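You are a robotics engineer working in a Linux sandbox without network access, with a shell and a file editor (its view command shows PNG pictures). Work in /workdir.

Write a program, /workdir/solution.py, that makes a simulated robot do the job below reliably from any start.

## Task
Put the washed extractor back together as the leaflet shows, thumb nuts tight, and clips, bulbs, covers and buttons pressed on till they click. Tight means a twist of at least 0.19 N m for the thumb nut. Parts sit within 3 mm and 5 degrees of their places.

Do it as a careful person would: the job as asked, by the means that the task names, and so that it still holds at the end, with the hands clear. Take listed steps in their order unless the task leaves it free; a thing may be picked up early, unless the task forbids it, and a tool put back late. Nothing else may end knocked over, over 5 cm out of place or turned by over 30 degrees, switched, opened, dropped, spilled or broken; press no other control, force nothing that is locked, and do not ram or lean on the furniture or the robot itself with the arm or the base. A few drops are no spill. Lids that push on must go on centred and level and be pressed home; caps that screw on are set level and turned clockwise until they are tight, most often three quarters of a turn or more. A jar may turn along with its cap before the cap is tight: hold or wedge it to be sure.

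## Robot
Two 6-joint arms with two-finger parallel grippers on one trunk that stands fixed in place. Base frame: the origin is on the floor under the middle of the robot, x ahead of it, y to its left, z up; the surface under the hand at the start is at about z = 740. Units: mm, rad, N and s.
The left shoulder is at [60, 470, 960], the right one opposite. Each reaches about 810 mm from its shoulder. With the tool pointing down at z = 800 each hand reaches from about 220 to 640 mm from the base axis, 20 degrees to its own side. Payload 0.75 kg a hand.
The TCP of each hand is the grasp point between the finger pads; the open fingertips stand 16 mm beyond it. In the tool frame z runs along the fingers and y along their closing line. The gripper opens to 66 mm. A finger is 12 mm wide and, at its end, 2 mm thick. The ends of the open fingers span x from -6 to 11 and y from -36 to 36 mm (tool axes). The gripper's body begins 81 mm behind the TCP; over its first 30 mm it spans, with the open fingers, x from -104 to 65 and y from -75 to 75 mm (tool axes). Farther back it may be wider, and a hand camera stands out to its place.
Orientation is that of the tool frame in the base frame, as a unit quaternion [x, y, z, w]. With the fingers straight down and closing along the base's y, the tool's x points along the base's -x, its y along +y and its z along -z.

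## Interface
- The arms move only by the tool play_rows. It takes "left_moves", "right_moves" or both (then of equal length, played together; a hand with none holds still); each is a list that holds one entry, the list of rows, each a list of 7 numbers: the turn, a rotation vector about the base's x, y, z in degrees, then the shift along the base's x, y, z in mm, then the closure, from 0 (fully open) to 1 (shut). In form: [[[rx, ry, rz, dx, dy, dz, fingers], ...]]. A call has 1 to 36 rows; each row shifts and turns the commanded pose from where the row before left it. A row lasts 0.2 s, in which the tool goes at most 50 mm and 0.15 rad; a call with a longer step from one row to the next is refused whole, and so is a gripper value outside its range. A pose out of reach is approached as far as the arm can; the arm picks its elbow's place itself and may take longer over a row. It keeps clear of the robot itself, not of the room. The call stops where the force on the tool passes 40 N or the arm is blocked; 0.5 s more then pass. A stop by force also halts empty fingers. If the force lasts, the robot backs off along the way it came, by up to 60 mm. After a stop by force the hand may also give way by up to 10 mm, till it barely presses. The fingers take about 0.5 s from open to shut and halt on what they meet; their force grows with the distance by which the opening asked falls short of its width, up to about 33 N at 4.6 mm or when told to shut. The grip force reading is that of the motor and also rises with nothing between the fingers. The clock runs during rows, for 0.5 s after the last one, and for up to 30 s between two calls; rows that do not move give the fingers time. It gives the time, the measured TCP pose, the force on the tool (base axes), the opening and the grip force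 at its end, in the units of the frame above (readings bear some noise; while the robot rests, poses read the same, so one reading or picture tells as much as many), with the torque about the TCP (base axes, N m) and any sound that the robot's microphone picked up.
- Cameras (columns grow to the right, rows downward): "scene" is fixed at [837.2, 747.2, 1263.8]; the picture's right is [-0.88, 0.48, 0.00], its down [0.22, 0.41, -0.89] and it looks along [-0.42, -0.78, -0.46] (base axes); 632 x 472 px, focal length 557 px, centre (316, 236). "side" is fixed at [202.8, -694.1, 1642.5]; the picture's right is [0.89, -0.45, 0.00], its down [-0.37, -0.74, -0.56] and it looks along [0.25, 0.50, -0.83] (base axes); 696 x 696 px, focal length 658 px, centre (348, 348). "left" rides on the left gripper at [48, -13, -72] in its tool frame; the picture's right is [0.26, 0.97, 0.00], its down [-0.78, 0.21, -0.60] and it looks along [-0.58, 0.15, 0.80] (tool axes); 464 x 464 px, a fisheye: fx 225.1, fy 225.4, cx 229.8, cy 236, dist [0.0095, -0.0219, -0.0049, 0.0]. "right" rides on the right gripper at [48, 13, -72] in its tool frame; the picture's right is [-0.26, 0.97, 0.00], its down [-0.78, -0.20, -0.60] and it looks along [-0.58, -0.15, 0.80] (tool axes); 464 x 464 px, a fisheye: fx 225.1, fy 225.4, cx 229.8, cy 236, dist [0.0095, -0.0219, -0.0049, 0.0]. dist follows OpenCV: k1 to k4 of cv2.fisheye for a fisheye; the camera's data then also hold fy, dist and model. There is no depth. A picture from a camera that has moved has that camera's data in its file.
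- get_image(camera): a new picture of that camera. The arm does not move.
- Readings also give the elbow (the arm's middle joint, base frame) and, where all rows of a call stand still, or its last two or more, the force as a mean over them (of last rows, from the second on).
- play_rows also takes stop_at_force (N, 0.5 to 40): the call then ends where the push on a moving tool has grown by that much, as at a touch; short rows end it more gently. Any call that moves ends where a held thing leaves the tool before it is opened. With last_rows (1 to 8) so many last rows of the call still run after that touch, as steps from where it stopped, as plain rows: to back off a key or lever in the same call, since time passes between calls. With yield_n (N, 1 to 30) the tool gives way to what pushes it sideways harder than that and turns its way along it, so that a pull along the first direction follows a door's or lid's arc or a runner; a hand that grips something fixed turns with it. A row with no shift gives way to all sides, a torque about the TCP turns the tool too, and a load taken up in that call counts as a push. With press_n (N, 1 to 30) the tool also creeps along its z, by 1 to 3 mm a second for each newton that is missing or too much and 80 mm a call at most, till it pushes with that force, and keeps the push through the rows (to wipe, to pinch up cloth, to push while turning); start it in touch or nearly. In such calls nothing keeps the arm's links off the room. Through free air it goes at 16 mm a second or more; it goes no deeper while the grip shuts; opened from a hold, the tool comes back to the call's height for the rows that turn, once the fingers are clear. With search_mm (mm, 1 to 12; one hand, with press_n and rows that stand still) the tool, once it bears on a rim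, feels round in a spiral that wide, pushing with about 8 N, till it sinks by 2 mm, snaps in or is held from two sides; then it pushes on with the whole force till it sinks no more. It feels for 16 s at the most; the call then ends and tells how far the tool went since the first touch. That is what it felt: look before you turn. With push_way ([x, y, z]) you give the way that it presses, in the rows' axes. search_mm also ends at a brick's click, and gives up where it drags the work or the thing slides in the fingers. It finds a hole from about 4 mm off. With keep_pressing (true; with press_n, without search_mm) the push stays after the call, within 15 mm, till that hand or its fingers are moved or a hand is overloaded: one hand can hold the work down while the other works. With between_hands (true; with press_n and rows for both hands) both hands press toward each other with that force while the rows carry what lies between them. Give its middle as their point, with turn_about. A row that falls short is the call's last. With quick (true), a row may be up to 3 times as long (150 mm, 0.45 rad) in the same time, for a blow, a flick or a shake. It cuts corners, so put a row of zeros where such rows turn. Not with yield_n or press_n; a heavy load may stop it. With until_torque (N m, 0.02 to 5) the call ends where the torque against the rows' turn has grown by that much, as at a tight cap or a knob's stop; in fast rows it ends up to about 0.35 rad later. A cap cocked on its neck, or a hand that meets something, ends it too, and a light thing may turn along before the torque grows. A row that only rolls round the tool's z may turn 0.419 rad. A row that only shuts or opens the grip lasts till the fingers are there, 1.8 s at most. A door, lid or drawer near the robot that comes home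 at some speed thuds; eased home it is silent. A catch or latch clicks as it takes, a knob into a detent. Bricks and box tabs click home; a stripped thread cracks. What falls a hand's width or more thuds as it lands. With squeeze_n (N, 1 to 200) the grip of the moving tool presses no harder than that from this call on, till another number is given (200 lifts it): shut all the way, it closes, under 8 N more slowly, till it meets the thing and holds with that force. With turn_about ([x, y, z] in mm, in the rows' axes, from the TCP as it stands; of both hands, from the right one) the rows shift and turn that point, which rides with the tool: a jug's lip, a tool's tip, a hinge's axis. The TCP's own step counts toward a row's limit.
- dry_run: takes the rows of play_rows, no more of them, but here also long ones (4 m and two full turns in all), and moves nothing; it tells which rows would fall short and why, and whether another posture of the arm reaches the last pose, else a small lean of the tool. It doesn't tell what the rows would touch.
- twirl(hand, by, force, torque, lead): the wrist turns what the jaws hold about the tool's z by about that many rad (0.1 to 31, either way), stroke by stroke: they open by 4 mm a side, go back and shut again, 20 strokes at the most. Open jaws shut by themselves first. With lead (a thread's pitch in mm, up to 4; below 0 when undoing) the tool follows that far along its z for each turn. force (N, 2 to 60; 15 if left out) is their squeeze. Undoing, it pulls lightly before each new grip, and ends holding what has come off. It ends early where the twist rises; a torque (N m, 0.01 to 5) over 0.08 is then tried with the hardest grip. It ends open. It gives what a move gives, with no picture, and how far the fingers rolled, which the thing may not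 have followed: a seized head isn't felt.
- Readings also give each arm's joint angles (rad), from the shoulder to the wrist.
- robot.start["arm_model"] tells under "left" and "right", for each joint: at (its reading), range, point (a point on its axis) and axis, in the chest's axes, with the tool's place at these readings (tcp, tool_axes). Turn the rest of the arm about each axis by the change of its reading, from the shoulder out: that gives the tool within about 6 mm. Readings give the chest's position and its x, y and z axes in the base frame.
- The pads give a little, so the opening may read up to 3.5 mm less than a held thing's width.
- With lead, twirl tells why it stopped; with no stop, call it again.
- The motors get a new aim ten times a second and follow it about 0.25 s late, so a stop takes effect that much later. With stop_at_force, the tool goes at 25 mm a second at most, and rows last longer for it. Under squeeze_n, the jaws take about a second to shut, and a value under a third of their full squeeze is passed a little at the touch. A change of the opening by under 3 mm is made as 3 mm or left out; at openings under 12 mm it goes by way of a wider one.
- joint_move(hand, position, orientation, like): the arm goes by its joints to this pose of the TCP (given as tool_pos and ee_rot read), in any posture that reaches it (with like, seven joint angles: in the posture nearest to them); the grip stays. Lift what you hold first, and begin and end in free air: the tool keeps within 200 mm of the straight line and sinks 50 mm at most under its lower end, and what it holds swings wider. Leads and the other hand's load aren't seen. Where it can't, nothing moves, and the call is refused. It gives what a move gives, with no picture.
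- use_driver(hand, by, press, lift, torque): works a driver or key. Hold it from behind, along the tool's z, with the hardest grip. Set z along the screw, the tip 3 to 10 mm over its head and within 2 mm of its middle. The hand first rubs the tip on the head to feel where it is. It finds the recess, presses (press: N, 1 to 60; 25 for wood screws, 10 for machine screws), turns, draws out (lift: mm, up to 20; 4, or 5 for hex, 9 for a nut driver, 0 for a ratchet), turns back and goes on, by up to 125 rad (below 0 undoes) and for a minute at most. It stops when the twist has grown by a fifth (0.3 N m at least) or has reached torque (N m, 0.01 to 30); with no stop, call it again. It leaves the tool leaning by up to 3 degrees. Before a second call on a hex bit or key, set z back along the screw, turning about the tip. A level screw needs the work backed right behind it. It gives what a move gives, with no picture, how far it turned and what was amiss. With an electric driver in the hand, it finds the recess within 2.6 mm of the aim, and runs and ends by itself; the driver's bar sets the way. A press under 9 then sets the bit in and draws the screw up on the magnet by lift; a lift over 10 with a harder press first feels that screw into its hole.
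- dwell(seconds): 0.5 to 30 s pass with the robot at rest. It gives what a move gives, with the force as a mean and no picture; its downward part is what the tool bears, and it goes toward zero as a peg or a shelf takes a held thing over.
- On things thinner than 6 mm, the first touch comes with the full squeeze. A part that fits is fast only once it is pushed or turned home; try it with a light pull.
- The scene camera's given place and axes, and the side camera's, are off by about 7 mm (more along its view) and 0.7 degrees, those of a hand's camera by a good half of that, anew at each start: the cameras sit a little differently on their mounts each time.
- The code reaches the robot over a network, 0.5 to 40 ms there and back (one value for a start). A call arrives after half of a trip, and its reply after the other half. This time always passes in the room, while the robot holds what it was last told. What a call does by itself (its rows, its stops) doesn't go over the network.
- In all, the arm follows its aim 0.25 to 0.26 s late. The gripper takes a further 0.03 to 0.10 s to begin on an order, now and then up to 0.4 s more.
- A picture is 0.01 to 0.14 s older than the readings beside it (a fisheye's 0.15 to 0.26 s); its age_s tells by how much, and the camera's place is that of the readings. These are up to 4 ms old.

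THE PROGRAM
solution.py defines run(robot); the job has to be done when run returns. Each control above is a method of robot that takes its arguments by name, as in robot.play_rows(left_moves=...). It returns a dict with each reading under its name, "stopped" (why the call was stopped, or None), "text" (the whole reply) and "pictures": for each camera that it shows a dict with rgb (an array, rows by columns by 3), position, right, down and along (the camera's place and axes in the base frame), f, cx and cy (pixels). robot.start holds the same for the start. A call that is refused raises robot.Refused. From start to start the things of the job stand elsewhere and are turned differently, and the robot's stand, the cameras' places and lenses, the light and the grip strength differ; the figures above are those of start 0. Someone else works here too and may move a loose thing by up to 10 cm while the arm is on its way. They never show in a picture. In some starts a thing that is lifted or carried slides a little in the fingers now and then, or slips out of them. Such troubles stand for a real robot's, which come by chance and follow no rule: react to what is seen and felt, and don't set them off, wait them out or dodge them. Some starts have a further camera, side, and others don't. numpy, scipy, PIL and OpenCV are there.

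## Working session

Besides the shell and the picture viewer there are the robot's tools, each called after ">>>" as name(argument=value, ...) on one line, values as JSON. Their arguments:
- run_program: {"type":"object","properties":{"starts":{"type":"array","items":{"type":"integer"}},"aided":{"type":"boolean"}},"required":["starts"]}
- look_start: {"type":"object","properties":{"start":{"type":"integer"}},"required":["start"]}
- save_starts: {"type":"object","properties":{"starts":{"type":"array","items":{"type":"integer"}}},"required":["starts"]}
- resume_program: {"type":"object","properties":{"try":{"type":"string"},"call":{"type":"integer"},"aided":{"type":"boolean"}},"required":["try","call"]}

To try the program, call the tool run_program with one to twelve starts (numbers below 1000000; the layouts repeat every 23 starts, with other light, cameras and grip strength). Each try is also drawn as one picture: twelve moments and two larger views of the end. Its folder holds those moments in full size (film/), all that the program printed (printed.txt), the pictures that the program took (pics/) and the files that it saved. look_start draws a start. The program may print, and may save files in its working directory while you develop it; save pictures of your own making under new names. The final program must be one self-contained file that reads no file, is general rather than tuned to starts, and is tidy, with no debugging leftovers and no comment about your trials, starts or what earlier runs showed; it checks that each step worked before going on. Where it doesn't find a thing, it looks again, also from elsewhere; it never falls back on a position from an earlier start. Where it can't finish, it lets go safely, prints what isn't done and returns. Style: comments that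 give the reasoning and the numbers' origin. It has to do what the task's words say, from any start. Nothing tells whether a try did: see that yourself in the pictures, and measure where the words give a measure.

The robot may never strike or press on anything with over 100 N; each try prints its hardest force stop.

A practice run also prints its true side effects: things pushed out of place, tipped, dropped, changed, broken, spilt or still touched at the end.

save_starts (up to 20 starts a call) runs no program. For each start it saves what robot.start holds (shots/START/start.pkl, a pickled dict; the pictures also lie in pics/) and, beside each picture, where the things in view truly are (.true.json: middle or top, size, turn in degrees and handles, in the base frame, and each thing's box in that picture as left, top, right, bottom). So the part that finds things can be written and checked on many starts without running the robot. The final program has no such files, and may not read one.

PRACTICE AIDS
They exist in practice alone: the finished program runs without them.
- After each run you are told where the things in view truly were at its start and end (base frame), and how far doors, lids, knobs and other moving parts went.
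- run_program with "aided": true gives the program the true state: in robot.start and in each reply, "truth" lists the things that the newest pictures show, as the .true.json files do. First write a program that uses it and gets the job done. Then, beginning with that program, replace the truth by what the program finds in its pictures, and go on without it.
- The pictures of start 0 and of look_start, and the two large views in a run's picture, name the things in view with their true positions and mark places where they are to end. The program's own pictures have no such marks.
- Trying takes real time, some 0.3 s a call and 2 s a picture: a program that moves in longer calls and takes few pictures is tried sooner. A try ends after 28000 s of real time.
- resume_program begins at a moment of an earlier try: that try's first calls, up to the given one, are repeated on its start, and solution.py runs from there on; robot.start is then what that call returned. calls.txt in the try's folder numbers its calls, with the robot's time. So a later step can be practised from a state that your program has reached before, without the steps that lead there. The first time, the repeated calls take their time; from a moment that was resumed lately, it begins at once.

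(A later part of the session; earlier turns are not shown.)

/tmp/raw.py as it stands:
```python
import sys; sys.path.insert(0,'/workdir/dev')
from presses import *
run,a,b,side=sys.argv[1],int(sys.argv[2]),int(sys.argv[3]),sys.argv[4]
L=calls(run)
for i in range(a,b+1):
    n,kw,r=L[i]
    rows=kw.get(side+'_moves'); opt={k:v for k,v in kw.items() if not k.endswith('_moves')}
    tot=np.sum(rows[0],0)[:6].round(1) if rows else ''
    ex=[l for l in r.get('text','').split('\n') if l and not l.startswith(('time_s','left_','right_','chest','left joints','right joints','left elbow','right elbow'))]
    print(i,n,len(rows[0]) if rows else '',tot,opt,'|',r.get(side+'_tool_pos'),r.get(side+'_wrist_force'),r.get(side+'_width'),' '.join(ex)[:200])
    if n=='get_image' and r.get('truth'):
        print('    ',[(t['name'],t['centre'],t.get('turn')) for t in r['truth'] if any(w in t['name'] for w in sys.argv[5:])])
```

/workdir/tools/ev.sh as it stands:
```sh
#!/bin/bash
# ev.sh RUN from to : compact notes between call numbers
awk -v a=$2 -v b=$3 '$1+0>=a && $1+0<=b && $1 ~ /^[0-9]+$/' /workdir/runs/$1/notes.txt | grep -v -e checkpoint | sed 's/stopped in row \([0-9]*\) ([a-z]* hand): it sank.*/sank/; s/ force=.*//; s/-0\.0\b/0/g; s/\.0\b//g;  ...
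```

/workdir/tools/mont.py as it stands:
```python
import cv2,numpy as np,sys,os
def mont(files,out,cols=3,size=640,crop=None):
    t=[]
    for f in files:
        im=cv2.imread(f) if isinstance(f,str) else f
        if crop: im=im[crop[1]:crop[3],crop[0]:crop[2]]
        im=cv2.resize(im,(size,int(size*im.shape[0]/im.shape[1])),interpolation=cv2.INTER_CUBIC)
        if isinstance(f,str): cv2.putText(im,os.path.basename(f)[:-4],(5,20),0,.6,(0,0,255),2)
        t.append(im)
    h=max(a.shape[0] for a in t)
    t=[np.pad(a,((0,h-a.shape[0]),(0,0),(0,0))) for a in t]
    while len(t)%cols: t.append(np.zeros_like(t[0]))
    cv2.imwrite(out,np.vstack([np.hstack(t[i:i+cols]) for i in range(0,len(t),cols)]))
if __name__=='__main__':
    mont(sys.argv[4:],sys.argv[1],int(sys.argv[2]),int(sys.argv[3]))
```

```bash
cd /workdir && python3 /tmp/raw.py 023_start119 1896 1906 left | cut -c1-220;  python3 /tmp/raw.py 023_start119 1896 1906 right | cut -c1-120; python3 /tmp/raw.py 023_start125 1743 1750 right | cut -c1-160; python3 /tmp/raw.py 023_start127 1620 1627 right | cut -c1-160; python3 /tmp/raw.py 023_start123 1226 1232 right | cut -c1-160; cat src/65_scene.py | head -60
```

```text
1896 get_image   {'camera': 'right'} | None None None 
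     []
1897 play_rows   {} | [385.0, 497.9, 987.7] [2.7, 0.0, 0.2] 66.0 stops so far: 24
1898 dwell   {'seconds': 0.6} | [384.9, 497.6, 987.7] [1.4, -0.6, 0.2] 66.0 stops so far: 24
1899 get_image   {'camera': 'right'} | None None None 
     []
1900 play_rows   {} | [384.8, 497.7, 987.8] [3.0, 0.7, 0.0] 66.0 stops so far: 24
1901 dwell   {'seconds': 0.6} | [384.7, 497.7, 987.8] [1.6, 0.3, -0.3] 66.0 stops so far: 24
1902 get_image   {'camera': 'right'} | None None None 
     []
1903 play_rows   {} | [384.6, 497.4, 987.8] [-0.5, -1.6, -0.8] 66.0 stops so far: 25, the hardest at 41 N stopped in row 7 (right hand): the force on the tool passed its limit at 41 N (the readings are from after the sto
1904 play_rows   {} | [384.6, 497.3, 987.9] [-0.9, -1.0, -0.1] 66.0 stops so far: 26, the hardest at 41 N stopped in row 4 (right hand): the force on the tool passed its limit at 40 N (the readings are from after the sto
1905 play_rows   {} | [384.6, 497.3, 987.9] [-0.4, -0.7, -0.5] 66.0 stops so far: 27, the hardest at 41 N stopped in row 4 (right hand): the force on the tool passed its limit at 40 N (the readings are from after the sto
1906 dwell   {'seconds': 0.6} | [384.6, 497.4, 987.9] [0.6, -0.2, -1.4] 66.0 stops so far: 27, the hardest at 41 N
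1896 get_image   {'camera': 'right'} | None None None 
     []
1897 play_rows 8 [  0.8  -7.2  -1.2 145.2  -0.4   5.8] {} | [608.9, -420.9, 899.7] [-8.0, 0.6, -1.0] 66.0 stops so far: 
1898 dwell   {'seconds': 0.6} | [609.0, -420.9, 899.7] [-7.4, 0.0, 0.4] 66.0 stops so far: 24
1899 get_image   {'camera': 'right'} | None None None 
     []
1900 play_rows 14 [   0.8    6.6  -24.  -280.5 -136.5   -7.4] {} | [332.9, -555.9, 899.2] [4.6, -1.1, -2.2] 66.0 stops s
1901 dwell   {'seconds': 0.6} | [332.8, -555.9, 899.1] [4.2, -1.7, -1.0] 66.0 stops so far: 24
1902 get_image   {'camera': 'right'} | None None None 
     []
1903 play_rows 17 [  -4.6   -5.9  -40.1   15.6 -396.3  -30.3] {} | [379.1, -621.2, 888.3] [0.0, 0.1, -0.6] 66.0 stops so
1904 play_rows 14 [  -6.1   -4.5  -29.4  -30.9 -330.5  -20.7] {} | [393.0, -620.3, 885.4] [2.8, -1.2, 0.2] 66.0 stops so
1905 play_rows 14 [  -7.1   -4.3  -28.4  -44.8 -331.4  -18.4] {} | [404.3, -619.3, 882.5] [4.4, -2.1, 0.4] 66.0 stops so
1906 dwell   {'seconds': 0.6} | [404.1, -619.3, 882.4] [3.6, -2.0, -0.7] 66.0 stops so far: 27, the hardest at 41 N
1743 get_image   {'camera': 'right'} | None None None 
     []
1744 play_rows 9 [  -2.2    9.5  -11.7 -139.7 -136.3   -3.4] {} | [471.5, -420.8, 895.9] [7.4, 1.0, -1.0] 65.9 
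1745 dwell   {'seconds': 0.6} | [471.4, -420.8, 895.9] [6.8, 0.9, -0.7] 65.9 
1746 get_image   {'camera': 'right'} | None None None 
     []
1747 play_rows 16 [  -0.9   -2.8  -43.9    9.7 -371.5  -36.5] {} | [522.3, -671.5, 876.0] [6.5, -2.6, -1.6] 65.9 stops so far: 1, the hardest at 45 N stopped in
1748 play_rows 7 [  -2.1   -0.3   -9.8  -40.8 -119.4  -18.4] {} | [528.2, -669.9, 875.7] [2.5, -1.2, 0.3] 65.9 stops so far: 2, the hardest at 45 N stopped in r
1749 play_rows 7 [  -3.3   -0.5   -8.9  -46.6 -121.1  -18.4] {} | [532.7, -670.0, 874.8] [-0.6, 3.8, 1.3] 65.9 stops so far: 3, the hardest at 45 N stopped in r
1750 dwell   {'seconds': 0.6} | [531.8, -668.5, 874.4] [3.4, -1.2, 0.0] 65.9 stops so far: 3, the hardest at 45 N
1620 dwell   {'seconds': 0.6} | [602.0, -429.8, 899.6] [-6.4, 0.7, -1.1] 65.8 stops so far: 1, the hardest at 40 N
1621 get_image   {'camera': 'right'} | None None None 
     []
1622 play_rows 13 [   0.7    6.   -24.9 -276.3 -126.1   -3.6] {} | [329.9, -552.4, 908.2] [5.4, -0.5, -0.5] 65.8 stops so far: 1, the hardest at 40 N
1623 dwell   {'seconds': 0.6} | [329.8, -552.4, 908.1] [5.0, -1.2, -0.6] 65.8 stops so far: 1, the hardest at 40 N
1624 get_image   {'camera': 'right'} | None None None 
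     []
1625 play_rows 13 [   1.4    0.7  -32.3   17.8 -281.4  -39.4] {} | [364.6, -619.6, 894.3] [2.6, 0.0, -0.7] 65.8 stops so far: 2, the hardest at 40 N stopped in 
1626 play_rows 10 [  -1.    -0.2  -20.9  -17.2 -213.8  -26.3] {} | [374.0, -617.9, 892.1] [3.0, -0.8, 0.2] 65.8 stops so far: 3, the hardest at 43 N stopped in 
1627 play_rows 10 [  -2.    -0.4  -21.2  -26.6 -215.5  -24.5] {} | [380.6, -616.0, 890.0] [0.2, 0.6, 0.4] 65.8 stops so far: 4, the hardest at 43 N stopped in r
1226 get_image   {'camera': 'right'} | None None None 
     []
1227 play_rows 6 [  0.4   0.2 -15.7 -47.4 -60.9 -37. ] {} | [282.8, -621.4, 863.0] [2.6, -0.6, 1.7] 65.9 stops so far: 1, the hardest at 46 N
1228 dwell   {'seconds': 0.6} | [282.6, -621.3, 862.8] [0.9, -0.8, 2.5] 65.9 stops so far: 1, the hardest at 46 N
1229 get_image   {'camera': 'right'} | None None None 
     []
1230 play_rows 6 [  0.2  -0.2 -19.  -62.4 -65.5   1.9] {} | [246.4, -662.2, 868.2] [0.2, 1.0, 0.3] 65.9 stops so far: 2, the hardest at 46 N stopped in row 6 (r
1231 play_rows 5 [  0.4  -0.1 -12.2 -27.4 -23.1  -6.1] {} | [246.0, -662.2, 866.9] [-0.5, 1.8, 0.1] 65.9 stops so far: 3, the hardest at 46 N stopped in row 5 (
1232 play_rows 5 [  0.3   0.2 -12.3 -27.2 -23.2  -4.7] {} | [243.5, -662.4, 866.4] [6.4, 33.8, 13.1] 65.9 stops so far: 3, the hardest at 46 N
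# ----------------------------------------------------------------------------------------------
# What stands where
# ----------------------------------------------------------------------------------------------

LEAFLET = [Box(40, 200, 0, 308, x=40)]  # leaning back by 26 degrees, with its prop behind it
TRAY = Box(173, 118, 0, 14, corner=10)
TRAY_HOLLOW = Box(170, 115, 0, 99, corner=7)
STAND = [Cylinder(14, 0, 9)]  # each tray has one, fixed near the rim that faces the body
HOLES = ([Cylinder(54.4, -36, 99, *FAN), Box(31.8, 18.9, -18, 99, *POCKET)]
         + [Box(half, 57, depth, 99, *well) for well in WELLS for half, depth in ((36, -33), (42, -7))])
FITTINGS = ([Cylinder(3, 0, 14, *p) for p in STUDS] + [Cylinder(3, 0, 11, *p) for p in (*PEGS, *DISCS.values())]
            + [Cylinder(r, 0, h, *p) for p in SOCKETS for r, h in ((10.5, 9), (17.5, 4))])


def find_leaflet(pictures, body):
    """Its foot is a light line against its own shadow, some way behind the body."""
    x, y, yaw = (a.reshape(-1, 1, 1) for a in np.meshgrid(np.arange(150, 330, 4), np.arange(-80, 81, 40), np.arange(-24, 25, 2) * DEG))
    back = np.concatenate([np.cos(yaw), np.sin(yaw), 0 * yaw], 2)
    foot = np.concatenate([body[0, 3] + x, body[1, 3] + y, TABLE + 0 * x], 2)
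    P = (foot + np.linspace(-195, 195, 14)[:, None] * np.cross(UP, back)).reshape(-1, 3)
    step, total, count = 4 * np.repeat(back[:, 0], 14, 0), np.zeros(len(P)), np.zeros(len(P))
    for picture in pictures:
        if norm(picture.pose[:2, 3] - body[:2, 3]) < 250:
            pale, shown = np.log(picture.pale() + 15), picture.sees(P, [(BODY, body)])
            behind, before = (picture.sample(pale, picture.pixels(P + s * step)) for s in (1, -1))
            total, count = total + shown * np.clip(behind - before, -0.2, 0.2), count + shown
    best = (total / (count + 1)).reshape(-1, 14).sum(1).argmax()
    return pose(rot_z(yaw[best, 0, 0]) @ rot_y(26 * DEG), foot[best, 0])


def fit_tray(pictures, guess, things):
    """The mean of its poses in the pictures taken over it, each weighed by what it tells."""
    information, pull = np.eye(6), np.zeros(6)
    for picture in pictures:
        if norm(picture.pose[:2, 3] - guess[:2, 3]) < 250:
            E = outline([TRAY], [], apply(inverse(guess), picture.pose[:3, 3]))
            edges = [(E[picture.unhidden(apply(guess, E[:, :3]), things)], TEAL)]
            fit = Fit(picture, guess, lambda T: edges, (12, 8, 5, 3, 2), guess, [10, 10, 1.5, 0.3 * DEG, 0.3 * DEG, 3 * DEG])
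            if fit.support > 0.6:
                information, pull = information + fit.information, pull + fit.information @ gap(guess, fit.pose)
    return guess @ small(np.linalg.solve(information, pull) * [1, 1, 0, 0, 0, 1])


class Ground:
    """The table seen from above, each spot from the picture that shows it best: the trays, the
    small stands on them, and where it is flat."""
    STEP = 4.0

    def __init__(self, pictures, things):
        self.grid = level_grid((180, -760), (860, 760), TABLE + TRAY_FLOOR, self.STEP)
        P = self.grid.reshape(-1, 3)
        blur, colour = np.full(len(P), np.inf), np.zeros((len(P), 3), np.float32)
        for picture in pictures:
            d = picture.pose[:3, 3] - P
            own = (d * d).sum(1) / d[:, 2]
            better = np.flatnonzero(own < blur)
            better = better[picture.sees(P[better], things)]
            blur[better], colour[better] = own[better], picture.sample(picture.raw, picture.pixels(P[better])) / picture.cast
        red, green, blue = cv2.split(cv2.blur(colour.reshape(self.grid.shape), (2, 2)) + 1)
        teal = (green > 1.11 * red) & (np.abs(blue / green - 1.03) < 0.1) & (green > 60)
```

```bash
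cd /workdir && ls runs/023_start119/film | head -20; python3 tools/mont.py v/m1.png 2 700 start0/pics/000_scene.png start0/pics/000_side.png; sed -n 60,115p src/65_scene.py
```

```text
00_0s.png
01_71s.png
02_147s.png
03_303s.png
04_464s.png
05_789s.png
06_979s.png
07_1339s.png
08_1648s.png
09_2247s.png
10_2623s.png
11_3028s.png
        teal = (green > 1.11 * red) & (np.abs(blue / green - 1.03) < 0.1) & (green > 60)
        grey = (np.abs(red / green - 1) < 0.06) & (np.abs(blue / green - 1) < 0.09) & (green > 60)
        self.trays = []
        for border in cv2.findContours(cv2.morphologyEx(teal.astype(np.uint8), cv2.MORPH_OPEN, np.ones((2, 2))), cv2.RETR_EXTERNAL, cv2.CHAIN_APPROX_SIMPLE)[0]:
            middle, size, turn = cv2.minAreaRect(border)
            if np.all(np.abs(np.sort(size)[::-1] * self.STEP / 2 - TRAY.half) < 30):
                guess = pose(rot_z((turn + 90 * (size[0] < size[1])) * DEG), [*(P[0, :2] + np.array(middle) * self.STEP), TABLE])
                self.trays.append(fit_tray(pictures, guess, things))
        corners = np.vstack([apply(T, TRAY.rim(0)[:, :3]) for T in self.trays] or [P])
        covered = (grey | teal)[np.abs(self.grid[:, 0, 1]) < 450].mean(0) > 0.5
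        # The room's floor can be grey too, but the trays stand at most 35 mm from the table's edge.
        self.front = max(self.grid[0, np.argmax(covered), 0], corners[:, 0].min() - 35)
        on_table = (P[:, 0] > self.front + 10) & (P[:, 1] > corners[:, 1].min()) & (P[:, 1] < corners[:, 1].max())
        floor = np.where(grey.ravel() & on_table, TABLE, np.nan)
        for T in self.trays:
            off = TRAY.beside(apply(inverse(T), P))
            floor[off < 8] = np.nan
            floor[off < -8] = TABLE + TRAY_FLOOR
        self.floor = floor.reshape(teal.shape)
        self.stands = [apply(T, (-49 * np.sign(T[0, 0]), -88 * np.sign(T[0, 0] * T[1, 3]), TRAY_FLOOR)) for T in self.trays]

    def floor_at(self, P):
        column, row = np.round((P[:, :2] - self.grid[0, 0, :2]) / self.STEP).astype(int).T
        return self.floor[row.clip(0, self.floor.shape[0] - 1), column.clip(0, self.floor.shape[1] - 1)]


def look_at_all(picture, kinds, things):
    """Sightings in the middle of a picture, their merits lowered where they are far or seen aslant."""
    eye, ray = picture.pose[:3, 3], picture.pose[:3, :3] @ picture.ray((232, 140))
    sightings = detect(picture, kinds, eye + ray * (TABLE - eye[2]) / min(ray[2], -0.6), 260, things)
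    for sighting in sightings:
        d = eye - sighting.middle
        sighting.merit *= min(1, 300 / norm(d)) * min(1, 1.2 * d[2] / norm(d))
    return sightings


def overlap(a, b):
    """Whether two sightings claim the same room."""
    big, little = sorted((a, b), key=lambda s: -s.kind.radius)
    inner = apply(inverse(big.pose), little.middle[None])
    return distance(big.kind.solids[:1], inner * [1, 1, 0] + big.kind.solids[0].high * UP)[0] < 0.6 * little.kind.radius


def pool(sightings, wanted, known=()):
    """The likeliest parts, so many of each kind. A sighting gains by others that agree with it."""
    def worth(sighting):
        same = sorted((s.merit for s in sightings if s.kind is sighting.kind and norm(s.middle - sighting.middle) < 7), reverse=True)
        return sighting.merit + 0.15 * sum(same[:3]) + 0.15 * (sighting.kind.radius > 40)

    found = []
    for sighting in sorted((s for s in sightings if s.merit > 0.4), key=worth, reverse=True):
        if sum(s.kind is sighting.kind for s in found) < wanted.get(sighting.kind, 0) and not any(overlap(sighting, s) for s in (*found, *known)):
            found.append(sighting)
    return found
```

View /workdir/v/m1.png

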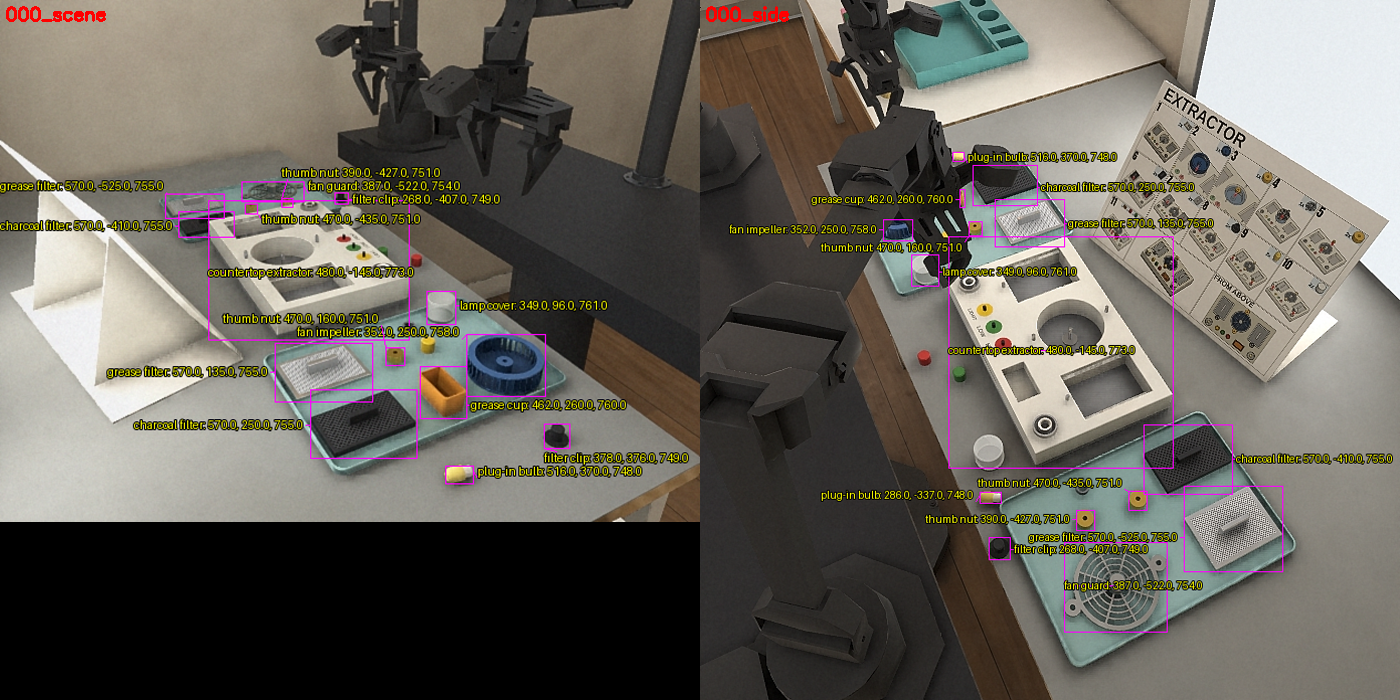

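```bash
cd /workdir && cat src/70_plan.py src/72_planner.py
```

```text
# ----------------------------------------------------------------------------------------------
# Grips, and the room that they need
# ----------------------------------------------------------------------------------------------

TILTS = (0, 8, 15, 21, 27, 32, 36, 40, 44, 48, 52, -10, -20, -28, -35)
STEEP = (40, 44, 48, 52, 56, 60, -40, -45)  # a lying part is stood up by leaning the hand the other way
BULB_GRIP = 18.5  # the pads' middle over its foot
ALL_ROUND = range(0, 360, 15)
# How a standing part is gripped: the lowest fingertip's height over its foot, and the width
# between the pads for each heading of the hand in the part's frame.
TAB = {90: 8, 270: 8, 0: 39, 180: 39}
GRIPS = {kind: (tip, width if isinstance(width, dict) else dict.fromkeys(ALL_ROUND, width)) for kind, tip, width in (
    (IMPELLER, 7, 22), (GUARD, 8, 22), (CHARCOAL, 12, TAB), (GREASE, 10, {90: 8, 270: 8, 0: 44, 180: 44}), (CUP, 22, {0: 33, 180: 33}),
    (NUT, 4, 24.6), (CLIP, 8, 15.6), (BULB, 14, 16), (COVER, 15, 43), *((b, 7, 20) for b in BUTTONS.values()))}
HOLLOWS = {IMPELLER: [Cylinder(41, 3, 99)]}
ROBOT_BASE = [Box(180, 700, 0, 880)]  # the hand is kept out of this by the arm's own control


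def edge_points(corners, pairs, step):
    return np.vstack([np.linspace(corners[a], corners[b], int(norm(corners[a] - corners[b]) / step) + 2) for a, b in pairs])


def box_points(low, high, step):
    axes = [np.linspace(a, b, int((b - a) / step) + 2) for a, b in zip(low, high)]
    return np.stack(np.meshgrid(*axes), -1).reshape(-1, 3)


# A finger is a wedge. The side that its own camera can't see is as thick as the other one.
FAR_SIDE = np.array([(-0.8, 0, 16), (-0.8, 2, 16), (-23, 5, -30), (-22, 20, -30), (-31, 9, -62), (-31, 24, -62)])
FINGER_POINTS = np.vstack([edge_points(BLADE, ((0, 1), (2, 3), (1, 6), (2, 5), (5, 8)), 6), KNUCKLE,
                           edge_points(FAR_SIDE, ((0, 2), (1, 3), (2, 3), (2, 4), (3, 5)), 6)])
# The gripper's body fills its given bounds only as a cross: the rail, a housing, the camera.
HAND_POINTS = np.vstack([box_points((-24, -75, -111), (24, 75, -77), 14), box_points((-104, -24, -130), (-45, 24, -91), 14),
                         *(np.linspace((x, -25, z), (x, 25, z), 7) for x, z in ((45, -75), (56, -68), (66, -77), (58, -90)))])


@functools.cache
def hand_cloud(opening):
    """Points on the gripper, and the room that each should have: more the farther it is from the tips."""
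    points = np.vstack([*both_fingers(FINGER_POINTS, opening), HAND_POINTS])
    return points, 1.5 + 0.04 * np.linalg.norm(points - [4, 0, 16], axis=1).clip(0, 100) * (points[:, 2] < 8)


def tilt_of(T):
    """In degrees; above 0 the camera is on the hand's lower side."""
    return np.degrees(np.arctan2(-T[..., 2, 0], -T[..., 2, 2]))


@functools.cache
def grasp(kind, heading, tilt):
    """The tool's pose in the frame of a standing part."""
    R = tool_axes(heading * DEG, tilt * DEG)
    drop = -((BLADE[:2] - PAD) @ R[2]).min()
    return pose(R, (GRIPS[kind][0] + drop if kind is not BULB else BULB_GRIP) * UP - R @ PAD)


@dataclasses.dataclass
class Grip:
    """A tool pose on a part. Two grips have the same key if the part sits alike in the fingers.
    Askew, the pads turn the part as they close; lift is how far over its place it is let go."""
    key: object
    tool: np.ndarray
    width: float
    cost: float = 0.0
    askew: float = 0.0
    lift: float = 0.0
    opening: float = None


@functools.cache
def standing_grips(kind, lifts):
    """Every way to have a standing part in the hand, in its frame."""
    out = []
    for (heading, width), lift in itertools.product(GRIPS[kind][1].items(), lifts):
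        ends = kind in (CHARCOAL, GREASE) and heading % 180 == 0  # a tab's ends give a poor hold on its turn
        for tilt in TILTS if kind is not BULB else {*TILTS, *STEEP}:
            out.append(Grip((tilt, heading % 180) if kind.period else tilt, raised(grasp(kind, heading, tilt), lift), width, 12 * ends + lift, lift=lift))
    return out


@functools.cache
def lying_grips(kind, picking):
    """Every way to have a lying part in the hand, in a level frame at its foot with x toward its
    top. Only a square hold by its sides serves to stand it up; any other can bring it nearer."""
    def grip(key, heading, tilt, along, width, askew):
        R = tool_axes((heading + askew) * DEG, tilt * DEG)
        return Grip(key, pose(R, (along, 0, 0) - R @ PAD), width, 1.5 * abs(askew) + 15 * (width > 2 * kind.radius), askew * DEG)

    out, along = [], BULB_GRIP * kind.height / BULB.height
    for askew in (0, 15, -15, 30, -30, 45, -45) if picking else (0,):
        for heading, tilt in itertools.product((0, 180), TILTS):
            out.append(grip((tilt, heading), heading, tilt, along, 2 * kind.radius, askew))
            out += [grip((tilt, heading + 90), heading + 90, tilt, kind.height / 2, kind.height, askew)] if abs(askew) < 20 else []
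        out += [grip(key, 180 * (key < 0), key - 90 * np.sign(key), along, 2 * kind.radius, askew) for key in STEEP if abs(askew) < 20]
    return out


class Obstacles:
    """Things for the hand to keep clear of: each its solids, the hollows in them and its pose."""

    def __init__(self, things):
        self.things = [(solids, hollows, inverse(T)) for solids, hollows, T in things]
        corners = [apply(T, bounds(tuple(solids))) for solids, _, T in things]
        self.low, self.high = np.array([c.min(0) for c in corners]), np.array([c.max(0) for c in corners])

    def room(self, P, wanted, cap=0.0):
        """How much more room than wanted the tightest of the points has, up to a cap; any value
        below zero if it has less."""
        wanted, columns = np.broadcast_to(wanted, len(P)), np.ascontiguousarray(P.T)
        least = min(cap, 3 * (columns[2] - TABLE - wanted).min() + 2)
        low, high = self.low - wanted.max() - cap, self.high + wanted.max() + cap
        for i in np.flatnonzero(((low < columns.max(1)) & (high > columns.min(1))).all(1)):
            near = ((columns > low[i, :, None]) & (columns < high[i, :, None])).all(0)
            if least >= 0 and near.any():
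                solids, hollows, back = self.things[i]
                inside = apply(back, P[near])
                d = distance(solids, inside)
                least = min(least, ((np.maximum(d, -distance(hollows, inside)) if hollows else d) - wanted[near]).min())
        return least


@functools.cache
def bounds(solids):
    """The corners of a box round some solids."""
    P = np.vstack([s.rim(z)[:, :3] for s in solids for z in (s.low, s.high)])
    return np.array(list(itertools.product(*zip(P.min(0), P.max(0)))))


def strain(arm, tools):
    """What each of a stack of tool poses costs by the arm's posture, also 25 mm higher, and by what
    went wrong near it; infinite if it can't be taken."""
    spare = np.minimum(arm.kin.spare(tools), arm.kin.spare(pose(p=25 * UP) @ tools))
    q, tilt = arm.kin.solve(tools).T / DEG, tilt_of(tools)
    grazing = np.maximum(0, tilt - 27) + 2 * np.maximum(0, tilt - 40)  # the camera then sees the work nearly edge on
    roll = np.degrees(np.arcsin(abs(tools[..., 2, 1])))  # on a part that leans
    cost = (abs(tilt) + roll + grazing + 0.6 * np.maximum(0, 40 - spare) + 6 * np.maximum(0, 10 - spare) + 0.04 * abs(q[5]) + 0.05 * abs(q[3])
            + 0.5 * np.maximum(0, 28 - q[4]))
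    for failed in arm.failed:
        cost += 60 * (np.linalg.norm((tools - failed) * [64, 64, 64, 1], axis=(1, 2)) < 35)  # 35 mm or 22 degrees
    return np.where(spare < 0, np.inf, cost)


def tightness(obstacles, grip):
    """What a grip costs by what stands round it and over it, and the opening to come and go with."""
    width = grip.width / np.cos(grip.askew) + 14 * abs(np.tan(grip.askew))
    for play, share, cost in ((14, 1.0, 0), (8, 0.4, 60)):  # with a poorer margin where it has to be
        opening = min(FULL_OPENING, round(width + play))
        points, wanted = hand_cloud(opening)
        least = obstacles.room(apply(grip.tool, points), share * wanted, 8)
        if least >= 0:
            least = obstacles.room(apply(raised(grip.tool, 30), points), share * wanted, least)
        if least >= 0:
            return cost + 3 * (8 - least), opening
    return np.inf, None


class Options:
    """An arm's grips on a part at one pose, by key. The costly check for room is made on demand."""

    def __init__(self, arm, kind, T, obstacles, picking=False, lifts=(0,), weight=1.0):
        self.obstacles, self.by_key, self.checked = obstacles, {}, {}
        if is_lying(T):
            grips, T = lying_grips(kind, picking), pose(rot_z(np.arctan2(T[1, 2], T[0, 2])), T[:3, 3])
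        else:
            grips = standing_grips(kind, lifts)
        tools = T @ np.array([grip.tool for grip in grips])
        for grip, tool, cost in zip(grips, tools, strain(arm, tools)):
            if cost < np.inf:
                self.by_key.setdefault(grip.key, []).append(dataclasses.replace(grip, tool=tool, cost=weight * (grip.cost + cost)))
        self.rank()

    def rank(self):
        for some in self.by_key.values():
            some.sort(key=lambda grip: grip.cost)
        self.bound = {key: some[0].cost for key, some in self.by_key.items()}

    def best(self, key):
        if key not in self.checked:
            best = None
            for grip in self.by_key[key]:
                if best and grip.cost >= best.cost:
                    break
                more, grip.opening = tightness(self.obstacles, grip)
                grip.cost += more
                best = cheapest([best, grip]) if grip.opening else best
            self.checked[key] = best
        return self.checked[key]

    def easiest(self):
        best = None
        for key in sorted(self.bound, key=self.bound.get):
            if not best or self.bound[key] < best.cost:
                best = cheapest([best, self.best(key)])
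        return best


def cheapest(things):
    return min(filter(None, things), key=lambda thing: thing.cost, default=None)


def cost_of(thing):
    return thing.cost if thing else np.inf


def easiest(options):
    """The cost of the easiest of all arms' grips."""
    return cost_of(cheapest(own.easiest() for own in options.values()))


# ----------------------------------------------------------------------------------------------
# Planning: which arm takes a part, with which grip, and where it is set down on the way
# ----------------------------------------------------------------------------------------------

class Scene:
    """All that is known to stand on the table. Fitted parts have their poses in the body's frame."""

    def __init__(self, body, leaflet, ground, loose):
        self.body, self.leaflet, self.ground = body, leaflet, ground
        self.loose, self.fitted = loose, []

    def parts(self, skip=None):
        return ([(p.kind, p.pose) for p in self.loose if p is not skip]
                + [(p.kind, self.body @ p.pose) for p in self.fitted if p is not skip])

    def missing(self):
        counts = {kind: count - sum(k is kind for k, _ in self.parts()) for kind, count in COUNTS.items()}
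        return {kind: count for kind, count in counts.items() if count > 0}

    def covers(self, skip=None):
        """What can hide the body from a camera."""
        return [(kind.solids, T) for kind, T in self.parts(skip)]

    def things(self, skip=None):
        """What can hide a part from a camera."""
        return [(BODY, self.body), (LEAFLET, self.leaflet)] + self.covers(skip)

    def floor(self, P):
        """The height of the flat surface under each point; NaN where none is known."""
        own = apply(inverse(self.body), P * [1, 1, 0]) * [1, 1, 0]
        off = BODY[0].beside(own)
        return np.where(off > 2, self.ground.floor_at(P), np.where((off < -2) & (distance(OPENINGS, own) > 1), self.body[2, 3], np.nan))

    def flat_spots(self):
        """Places on the table, the trays and the body, there also right over the wells."""
        P = np.vstack([apply(self.body, np.c_[WELLS, (0, 0)]), level_grid((250, -600), (740, 600), 0, 10).reshape(-1, 3)])
        P[:, 2] = np.where(BODY[0].beside(apply(inverse(self.body), P)) < 0, self.body[2, 3], self.ground.floor_at(P))
        return P[np.isfinite(P[:, 2])]

    def bears(self, kind, spot, yaw):
        """Whether the part would stand firm there; a large one may bridge an opening of the body."""
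        if kind.radius < 40:
            reach = 0.6 * kind.radius + 8 + 14 * (kind is BULB)  # a bulb may topple
            return bool(np.all(self.floor(spot + spread_out(reach, reach / 3, *np.eye(3)[:2])) == spot[2]))
        rim = 0.94 * kind.rims[kind.rims[:, 2] == 0, :3] @ rot_z(yaw).T
        rim = rim[self.floor(spot + rim) == spot[2]]
        return len(rim) > 0 and (rim @ circle(0, 0, 0, 1)[:, :3].T).max(0).min() > 15

    def obstacles(self, skip=None, more=()):
        return Obstacles([(BODY, HOLES, self.body), (FITTINGS, [], self.body), (LEAFLET, [], self.leaflet), (ROBOT_BASE, [], pose())]
                         + [([TRAY], [TRAY_HOLLOW], T) for T in self.ground.trays] + [(STAND, [], pose(p=spot)) for spot in self.ground.stands]
                         + [(kind.solids, HOLLOWS.get(kind, []), T) for kind, T in (*self.parts(skip), *more)])


class Move:
    """One arm picks a part up and brings it to a goal: its seat, or a resting place on the way."""

    def __init__(self, arm, pick, place, goal, seat=None):
        self.arm, self.pick, self.place, self.goal, self.seat = arm, pick, place, goal, seat
        self.cost = pick.cost + place.cost


def match(arm, picks, places, goal):
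    """The cheapest move with the same hold at both ends, or None."""
    best, bounds = None, {key: picks.bound[key] + places.bound[key] for key in picks.bound if key in places.bound}
    for key in sorted(bounds, key=bounds.get):
        if bounds[key] < cost_of(best) and picks.best(key) and places.best(key):
            best = cheapest([best, Move(arm, picks.best(key), places.best(key), goal)])
    return best


@functools.cache
def footprint(kind):
    """Points all over a standing part's foot, close enough that no stud fits between them."""
    P = spread_out(kind.radius, 5, *np.eye(3)[:2])
    return np.vstack([P[np.min([solid.beside(P) for solid in kind.solids], 0) < 0], kind.rims[::2, :3]])


class Planner:
    """The moves that bring one part to one seat. Fitting it is finer work than picking it up, so
    the hand's posture counts double there. A lying part is stood up first."""
    DETOUR = 60  # what it costs to set a part down on the way

    def __init__(self, scene, arms, part, seat):
        self.scene, self.arms, self.part, self.kind, self.seat = scene, arms, part, part.kind, seat
        self.goal = scene.body @ seat.at(seat.depth)
        self.picks = {arm: Options(arm, self.kind, part.pose, scene.obstacles(), picking=True) for arm in arms}
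        self.places = self.options_at(self.goal, lifts=seat.lifts, weight=2)
        self.direct = None if is_lying(part.pose) else self.match(self.picks, self.places, self.goal)
        if self.direct:
            self.direct.seat = seat
        self.estimate = min(cost_of(self.direct), easiest(self.picks) + easiest(self.places) + self.DETOUR + 40)
        if is_lying(part.pose):  # it had better stay with the arm that is to fit it
            self.estimate = min(self.estimate, *(cost_of(self.picks[arm].easiest()) + cost_of(self.places[arm].easiest()) for arm in arms))

    def options_at(self, T, **how):
        obstacles = self.scene.obstacles(self.part, [(self.kind, T)])
        return {arm: Options(arm, self.kind, T, obstacles, **how) for arm in self.arms}

    def match(self, picks, places, goal):
        return cheapest(match(arm, picks[arm], places[arm], goal) for arm in self.arms)

    def move(self):
        """The first move, or None."""
        return self.direct if cost_of(self.direct) <= self.estimate else cheapest([self.direct, self.relayed()])

    def resting_places(self, upright, avoid):
        """Poses in which the part can wait, the likeliest to serve first."""
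        kind, scene, out = self.kind, self.scene, []
        givers, takers = ([arm for arm in self.arms if cost_of(options[arm].easiest()) < easiest(options) + 60] for options in (self.picks, self.places))
        if not takers or not givers:
            return
        spots, obstacles = scene.flat_spots(), scene.obstacles(self.part)
        if avoid or is_lying(self.part.pose):
            spots = spots[(spots[:, 2] < TABLE + 10) & (distance(BODY, apply(inverse(scene.body), spots)) > 30)]
        for solids, T in avoid:
            spots = spots[distance(solids, apply(inverse(T), spots)) > kind.radius + 30]
        far = sum(np.min([np.maximum(np.hypot(*(spots - arm.kin.shoulder)[:, :2].T), 540) for arm in arms], 0) ** 3
                  for arms in ((givers, takers) if upright else (givers,)))
        far = far + 2e4 * np.hypot(*(spots - self.goal[:3, 3])[:, :2].T) + 3e6 * np.maximum(scene.ground.front + 50 - spots[:, 0], 0)
        turns = range(0, 180, 15) if kind.period else (0,) if upright else range(0, 360, 45)
        for spot in spots[np.argsort(far)[:2500]]:
            if any(norm(spot - taken) < (22 if upright and kind is not BULB else 45) for taken in out):
                continue
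            for yaw in np.array(turns) * DEG + yaw_of(scene.body):
                T = pose(rot_z(yaw), spot) if upright else lying(kind, spot, yaw, spot[2])
                P = apply(T, footprint(kind))
                P[:, 2] = np.maximum(P[:, 2], spot[2] + 6)
                if scene.bears(kind, spot, yaw) and obstacles.room(P, 5.5) >= 0:
                    out.append(spot)
                    yield T

    def onward(self, T, there, anywhere):
        """What the rest of the way costs from a resting place, given the grips there."""
        if is_lying(T):
            upright = pose(p=apply(T, (self.kind.radius, 0, self.kind.height / 2)))
            return cost_of(self.match(there, self.options_at(upright), upright)) + 2 * self.DETOUR
        anywhere = anywhere or easiest(there) < easiest(self.picks) - 40
        further = easiest(there) + easiest(self.places) + 3 * self.DETOUR if anywhere else np.inf
        return min(cost_of(self.match(there, self.places, self.goal)), further)

    def relayed(self, avoid=()):
        """The move to the best resting place, which keeps clear of some things to avoid; or None.
        One more move has to bring the part home, unless it is stood up, put out of the way or
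        brought within easier reach."""
        best, lies = None, is_lying(self.part.pose)
        can_stand = not lies or any(picks.best(key) for picks in self.picks.values() for key in STEEP if key in picks.bound)
        for upright in [True] * can_stand + [False] * lies:
            served = 0
            for T in itertools.islice(self.resting_places(upright, avoid), 200):
                there = self.options_at(T)
                onward = self.onward(T, there, lies or avoid)
                first = onward < np.inf and self.match(self.picks, there, T)
                if first:
                    first.cost += onward + self.DETOUR
                    best, served = cheapest([best, first]), served + 1
                    if served > 15:
                        break
        return best


def share_out(scene, arms, seats):
    """The ways to share like parts out among their seats, each a list of plans; the cheapest first."""
    parts = [part for part in scene.loose if part.kind is seats[0].kind]
    plans = {(part, seat): Planner(scene, arms, part, seat) for part in parts for seat in seats}
    shares = [sorted((plans[pair] for pair in zip(some, order)), key=lambda plan: plan.estimate)
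              for some in itertools.permutations(parts, min(len(parts), len(seats))) for order in itertools.permutations(seats)]
    return sorted(shares, key=lambda share: sum(min(plan.estimate, 999) for plan in share))


def choose(scene, arms, seats):
    """The part and the move to go on with, or None."""
    return next(((plan.part, plan.move) for share in share_out(scene, arms, seats) for plan in share if plan.move), None)


def put_aside(scene, arms, part, avoid):
    """The move that takes a part away from some things, or None."""
    seat = min((seat for seats in STEPS for seat in seats if seat.kind is part.kind), key=lambda seat: norm(apply(scene.body, (*seat.place, 0)) - part.middle))
    return Planner(scene, arms, part, seat).relayed(avoid)


def make_room(scene, arms, seats, limit):
    """A small part and the move that puts it aside, if without such parts in the way these seats
    could be filled for less than the limit; or None."""
    trial = copy.copy(scene)
    trial.loose = [p for p in scene.loose if p.kind is seats[0].kind or p.kind.radius > 25]
    chosen = choose(trial, arms, seats)
    if chosen:
        part, move = chosen
        needed = np.vstack([apply(move.goal, footprint(part.kind))] + [apply(g.tool, hand_cloud(g.opening)[0]) for g in (move.pick, move.place)])
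        blockers = [p for p in scene.loose if p not in trial.loose and distance(p.kind.solids, apply(inverse(p.pose), needed)).min() < 10]
        for blocker in blockers if move.cost + Planner.DETOUR * len(blockers) < limit else ():
            aside = put_aside(scene, arms, blocker, [([Cylinder(70, -99, 99)], T) for T in (part.pose, move.goal, move.pick.tool @ pose(p=-100 * UP))])
            if aside:
                return blocker, aside
    return None


def grip_in_place(scene, arms, kind, seat, shift=None):
    """The easiest grip on a part in its seat, as a move that goes nowhere; or None. If the body is
    to be slid by it, it has to serve all along the way."""
    moves, T = [], scene.body @ seat.at(seat.depth)
    for arm in arms:
        options = Options(arm, kind, T, scene.obstacles(None, [(kind, T)]))
        for grip in (grip for some in options.by_key.values() for grip in some if shift is not None):
            way = shift / norm(shift)
            lever = abs(np.cross(T[:3, 3] - arm.kin.shoulder, way)[2])  # the waist stalls at 20 N on about 500 mm
            sideways = norm(np.cross(grip.tool[:3, 1], way))  # friction alone then holds the knob
            grip.cost = max(grip.cost, *strain(arm, np.array(lane(grip.tool, shift)))) + 1.5 * max(0, lever - 450) + 50 * sideways ** 2
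        options.rank()
        grip = options.easiest()
        moves += [Move(arm, grip, grip, T, seat)] if cost_of(grip) < np.inf else []
    return cheapest(moves)


def lane(T, shift):
    """The poses of a thing as it is slid along."""
    return [shifted(T, share * shift) for share in np.linspace(0, 1, int(norm(shift) / 15) + 2)[1:]]


def in_lane(parts, body, shift):
    """The parts that the body would run into, or come so near that the hand couldn't get at them."""
    def hindered(part):
        now, *later = (distance(BODY, apply(inverse(T) @ part.pose, part.kind.rims[:, :3])).min() for T in (body, *lane(body, shift)))
        return min(later) < 12 or later[-1] < min(45, now - 15)

    return list(filter(hindered, parts))


def way_to_pull(scene, arms, steps):
    """How far and which way to pull the body toward the robot, so that far seats come nearer and
    the hand gets at what lies behind it; None if the steps to come gain little by that."""
    plans = [plan for seats in steps if seats for plan in share_out(scene, arms, seats)[0]]
    hard = [plan for plan in plans if max(easiest(plan.picks), easiest(plan.places)) > 115]  # at the very end of the reach, or hemmed in

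    def burden(trial):
        """A nut counts double: it has to be turned down as well."""
        return sum(min((Planner(trial, arms, plan.part, plan.seat) if plan.part in trial.loose else plan).estimate, 500) * (1 + (plan.kind is NUT)) for plan in hard)

    def leeway(T):
        return min((TRAY.beside(apply(inverse(tray) @ T, TOP_EDGES[:, :3])).min() for tray in scene.ground.trays), default=99)

    best, found = burden(scene) - 25, None
    for length, heading in itertools.product(range(30, 106, 15), np.arange(150, 211, 7.5) * DEG):
        shift = (length + 10) * toward(heading)  # the pull may end short
        poses, trial = lane(scene.body, shift), copy.copy(scene)
        blockers = in_lane(scene.loose, scene.body, shift)
        trial.body, trial.loose = shifted(scene.body, length * toward(heading)), [p for p in scene.loose if p not in blockers]
        cost = 0.4 * length + 10 * len(blockers) + 2 * max(0, 20 - min(map(leeway, poses)))
        off_table = apply(poses[-1], BODY[0].rim(0)[:, :3])[:, 0].min() < max(225, scene.ground.front - 40)
        if cost < best and not off_table and min(map(leeway, poses)) > min(3, leeway(scene.body) - 2):
            cost += burden(trial)
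            if cost < best:
                best, found = cost, shift
    return found


class Sweep:
    """The headings (degrees) between which an arm can turn a nut with one tilt of the hand."""
    OPENING = 36
    PLUMB = 1.08  # at this tilt the wrist stands over the nut, so that the last joint alone turns

    def __init__(self, arm, tilt, headings, cost):
        self.arm, self.tilt, self.high, self.low = arm, tilt, headings[-1], headings[0]
        self.cost = cost + 3000 / (self.high - self.low)  # short strokes are many strokes


def sweeps(arm, tilt, ends, obstacles):
    """Every stretch of headings over which the hand can hold a nut at both ends of its way."""
    bearing, (points, wanted), run = arm.kin.bearing(ends[0][:3, 3]) / DEG, hand_cloud(Sweep.OPENING), []
    for heading in bearing + np.arange(-120, 121, 7.5):
        tools = np.array([pose(rot_z(heading * DEG), T[:3, 3]) @ grasp(NUT, 0, tilt) for T in ends])
        costs = strain(arm, tools)
        if max(costs) == np.inf or obstacles.room(apply(tools[-1], points), 0.7 * wanted) < 0:
            run = []
            continue
        run.append((heading, max(costs)))
        for first in range(len(run) - 4):
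            yield Sweep(arm, tilt, [h for h, _ in run[first:]], max(cost for _, cost in run[first:]))


def best_sweep(scene, arms, nut, seat):
    ends, obstacles = [scene.body @ seat.at(z) for z in (seat.rest, seat.depth)], scene.obstacles(nut)
    return cheapest(sweep for arm in arms for tilt in (Sweep.PLUMB, *TILTS) if tilt > 0 for sweep in sweeps(arm, tilt, ends, obstacles))
```

```bash
cd /workdir && bash tools/ev.sh 023_start117 545 590 | cut -c1-170; echo; bash tools/ev.sh 023_start123 725 760 | cut -c1-170; echo; bash tools/ev.sh 023_start135 478 560 | cut -c1-170
```

```text
546 - body sup=0.96 n=203 off=[-0.4 0.1 0.5 0.1 0.1 0]
546 r inspect nut at=[-0.1 -0.4 0.2] want=7.40 sup=0.90 n=91 true=[486,-52,807] y60 t0
551 r stroke by=120.00 z=7.11 before=[0.7 -1.1 -1] after=[1.4 -1.4 5.9] twist=0.06 F=[-10.6 -11.4 4.2] w=23.40
552 r free twist=-0.04 before=[0.7 -1.1 -1]
555 - body sup=0.96 n=199 off=[0 -0.2 0.2 0 0.1 0]
555 r inspect nut at=[-0.2 -0.5 0] want=7.11 sup=0.96 n=96 true=[486,-52,807] y-60 t0
557 r stroke by=120.00 z=6.79 before=[-0.6 -0.3 -0.1] after=[1.8 1 6] twist=0.09 F=[-12.5 -13.9 1.9] w=23.40
558 r free twist=0.09 before=[-0.6 -0.3 -0.1]
561 - body sup=0.94 n=230 off=[-2.9 3.8 0.2 0 0.1 0.9]
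561 r inspect nut at=[-0.6 -0.4 0] want=6.79 sup=0.99 n=74 true=[490,-50,807] y174 t0
564 > stopped in row 3 (right hand): the force on the tool passed its limit at 40 N (the readings are from after the stop)
568 r MISS twist=-0.13 before=[3.8 6.4 0.3]
571 - body sup=0.92 n=319 off=[-22 17.9 1.1 0 -0.1 3.7]
571 r inspect nut at=[-0.1 -0.3 -0.7] want=6.79 sup=0.99 n=97 true=[506,-31,807] y166 t0
572 > right hand out of reach, approached as far as the arm can: row 3 (row 3: joint 2 at its end (1 is at the shoulder); short by 12 mm and 0.017 rad)
575 > right hand out of reach, approached as far as the arm can: row 2 (row 2: joint 2 at its end (1 is at the shoulder); short by 5 mm and 0.017 rad)
577 > right hand out of reach, approached as far as the arm can: row 1 (row 1: joint 2 at its end (1 is at the shoulder); short by 6 mm and 0.017 rad)
579 > right hand out of reach, approached as far as the arm can: row 1 (row 1: joint 2 at its end (1 is at the shoulder); short by 5 mm and 0.017 rad)
579 r MISS twist=-0.11 before=[3.6 -11.7 8.2]
582 - body sup=0.97 n=251 off=[-0.1 0.1 0.2 0.1 0.1 -0.1]
582 r inspect nut at=[0 -0.2 0.3] want=6.59 sup=0.93 n=74 true=[507,-31,807] y151 t0
584 > right hand out of reach, approached as far as the arm can: row 2 (row 2: joint 2 at its end (1 is at the shoulder); short by 8 mm and 0.017 rad)
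588 > right hand out of reach, approached as far as the arm can: row 1 (row 1: joint 2 at its end (1 is at the shoulder); short by 7 mm and 0.017 rad)
590 > right hand out of reach, approached as far as the arm can: row 1 (row 1: joint 2 at its end (1 is at the shoulder); short by 7 mm and 0.017 rad)
590 r MISS twist=-0.10 before=[1.7 -12.8 9.1]

725 lower[0.7 -0.5 -28.3]
727 l sight charcoal held=0.79 slid=[-1.1 0 2.7 0.1 0.5 0] w=7.00
727 - body sup=0.88 n=155 off=[0.7 -1.4 0 0.1 0 0]
731 - body sup=0.89 n=198 off=[0.1 -0.2 0.4 0.1 0 0]
731 l inspect charcoal at=[0.2 2.1 2.4] want=-32.50 sup=0.80 n=142 true=[334,-47,771] y-174 t0
731 r MOVE bulb at=[263 -230.3 747.7] tilts=[-42 48] cost=304.75 to=[380 -350 744]
735 r find bulb merit=0.82 moved=[0.4 0.9 -1.8 -2.5 0 0]
738 r find bulb merit=0.79 moved=[0 0.4 0.1 2 0 0]
743 r grip off=[2.2 -0.6 0.5 0.6 0.3 0] missed=2.30 width=14.60 want=16.20
744 > right hand out of reach, approached as far as the arm can: row 1 (row 1: the arm would meet the robot's body; short by 14 mm and 0 rad)
745 > right hand out of reach, approached as far as the arm can: row 1 (row 1: the arm would meet the robot's body; short by 20 mm and 0 rad)
746 > stopped in row 5 (right hand): the force on the tool passed its limit at 46 N (the readings are from after the stop)
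750 r sight bulb held=0.82 slid=[0.2 -0.3 0 0.1 -0.5 -0.3] w=14.60
753 r rest off=[-0.4 -0.2 -0.3 -0.2 0.1 0] lean=[-0.2 0.5 0.2]
755 - SLIDE shift=[-34.6 -20 0]
759 - body sup=0.95 n=325 off=[-0.5 2.5 0 -0.2 0 0]
759 r inspect guard at=[-0.5 0.7 0.9] want=0.00 sup=0.82 n=85 true=[451,-32,802] y6 t0

479 r TIGHT turned=6.35 firm=3 misses=0 z=-18.40
479 r MOVE guard at=[438.6 -422.4 743.4] tilts=[-27.9 -28] cost=129.91 to=seat
482 r find guard merit=0.89 moved=[-0.1 -1.2 1.7 -0.1 0 0.2]
485 r find guard merit=0.96 moved=[0.6 0 -0.2 -0.1 0.2 0.1]
488 r grip off=[-0.7 0.1 -0.6 -0.2 -0.1 0] missed=1.00 width=22.60 want=22
490 > stopped in row 7 (right hand): the held thing left the tool
490 - SETBACK why=the guard slipped out
493 - search guard found=[('guard', [448, -426, 744], 0.9)]
493 r MOVE guard at=[448 -425.9 743.8] tilts=[-28 -28] cost=130.00 to=seat
496 r find guard merit=0.89 moved=[0.5 -1.3 1.1 -0.1 0 0]
499 r find guard merit=0.95 moved=[0.6 0 0.1 -0.2 0.2 0]
501 r grip off=[0 0.2 -0.4 -0.2 0.3 -0.3] missed=0.48 width=22.60 want=22
505 r sight guard held=0.93 slid=[-2.7 0 6.1 -1.3 -0.2 3.2] w=22.60
505 - body sup=0.97 n=305 off=[-2.2 2.2 1 -0.1 0.2 0.3]
508 r sight guard held=0.88 slid=[-0.2 -0.1 0.2 -0.1 -0.1 0.3] w=22.60
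508 - body sup=0.00 n=0 off=[0 0 0 0 0 0]
512 r rest off=[-1 0.1 0 -0.4 -0.1 -0.3] lean=[1.6 0 -3.1]
514 - SETBACK why=the guard doesn't go in
514 r MOVE guard at=[449.9 -424.2 745] tilts=[27 27] cost=133.40 to=seat
517 r find guard merit=0.84 moved=[1.7 -2.4 -1.7 0.3 -0.1 -0.3]
520 r find guard merit=0.78 moved=[-0.2 0.2 -0.2 0.2 -0.1 -0.1]
525 r grip off=[-0.7 -0.7 1 -0.3 -0.3 0.1] missed=1.16 width=22.60 want=22
529 DROP guard 16 31 [ 607. -262. 881.] [([571, -331, 768], 15)]
529 - SETBACK why=the guard slipped out
532 - search found=[]
538 - fallen guard worth=0.52 merit=0.95 at=[571.8 -329.8 768.5] lean=15.16
538 r MOVE guard at=[574.2 -328.8 758.8] tilts=[23.5 27] cost=146.84 to=seat
541 r find guard merit=0.83 moved=[-0.2 3.2 -0.9 -0.1 0.2 -0.4]
544 r find guard merit=0.87 moved=[0.2 0.5 0.4 0.1 0 0.1]
547 r grip off=[0 0.5 -1.1 0 -0.2 0.2] missed=1.10 width=22.60 want=22
551 r sight guard held=0.80 slid=[-1.3 0 -0.2 0.3 0.5 -0.2] w=22.60
551 - body sup=0.98 n=172 off=[1.1 -0.7 -0.6 0.1 0 0]
554 r sight guard held=0.77 slid=[0 0 0 0 -0.1 0] w=22.60
554 - body sup=0.91 n=158 off=[1.8 -0.9 0.7 -0.2 -0.1 -0.2]
557 r offered at=[0.4 -0.2 17.5] bias=[0 0 0]
558 lower[-1.2 0.6 12.8][-1.9 0.3 10.2]
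```

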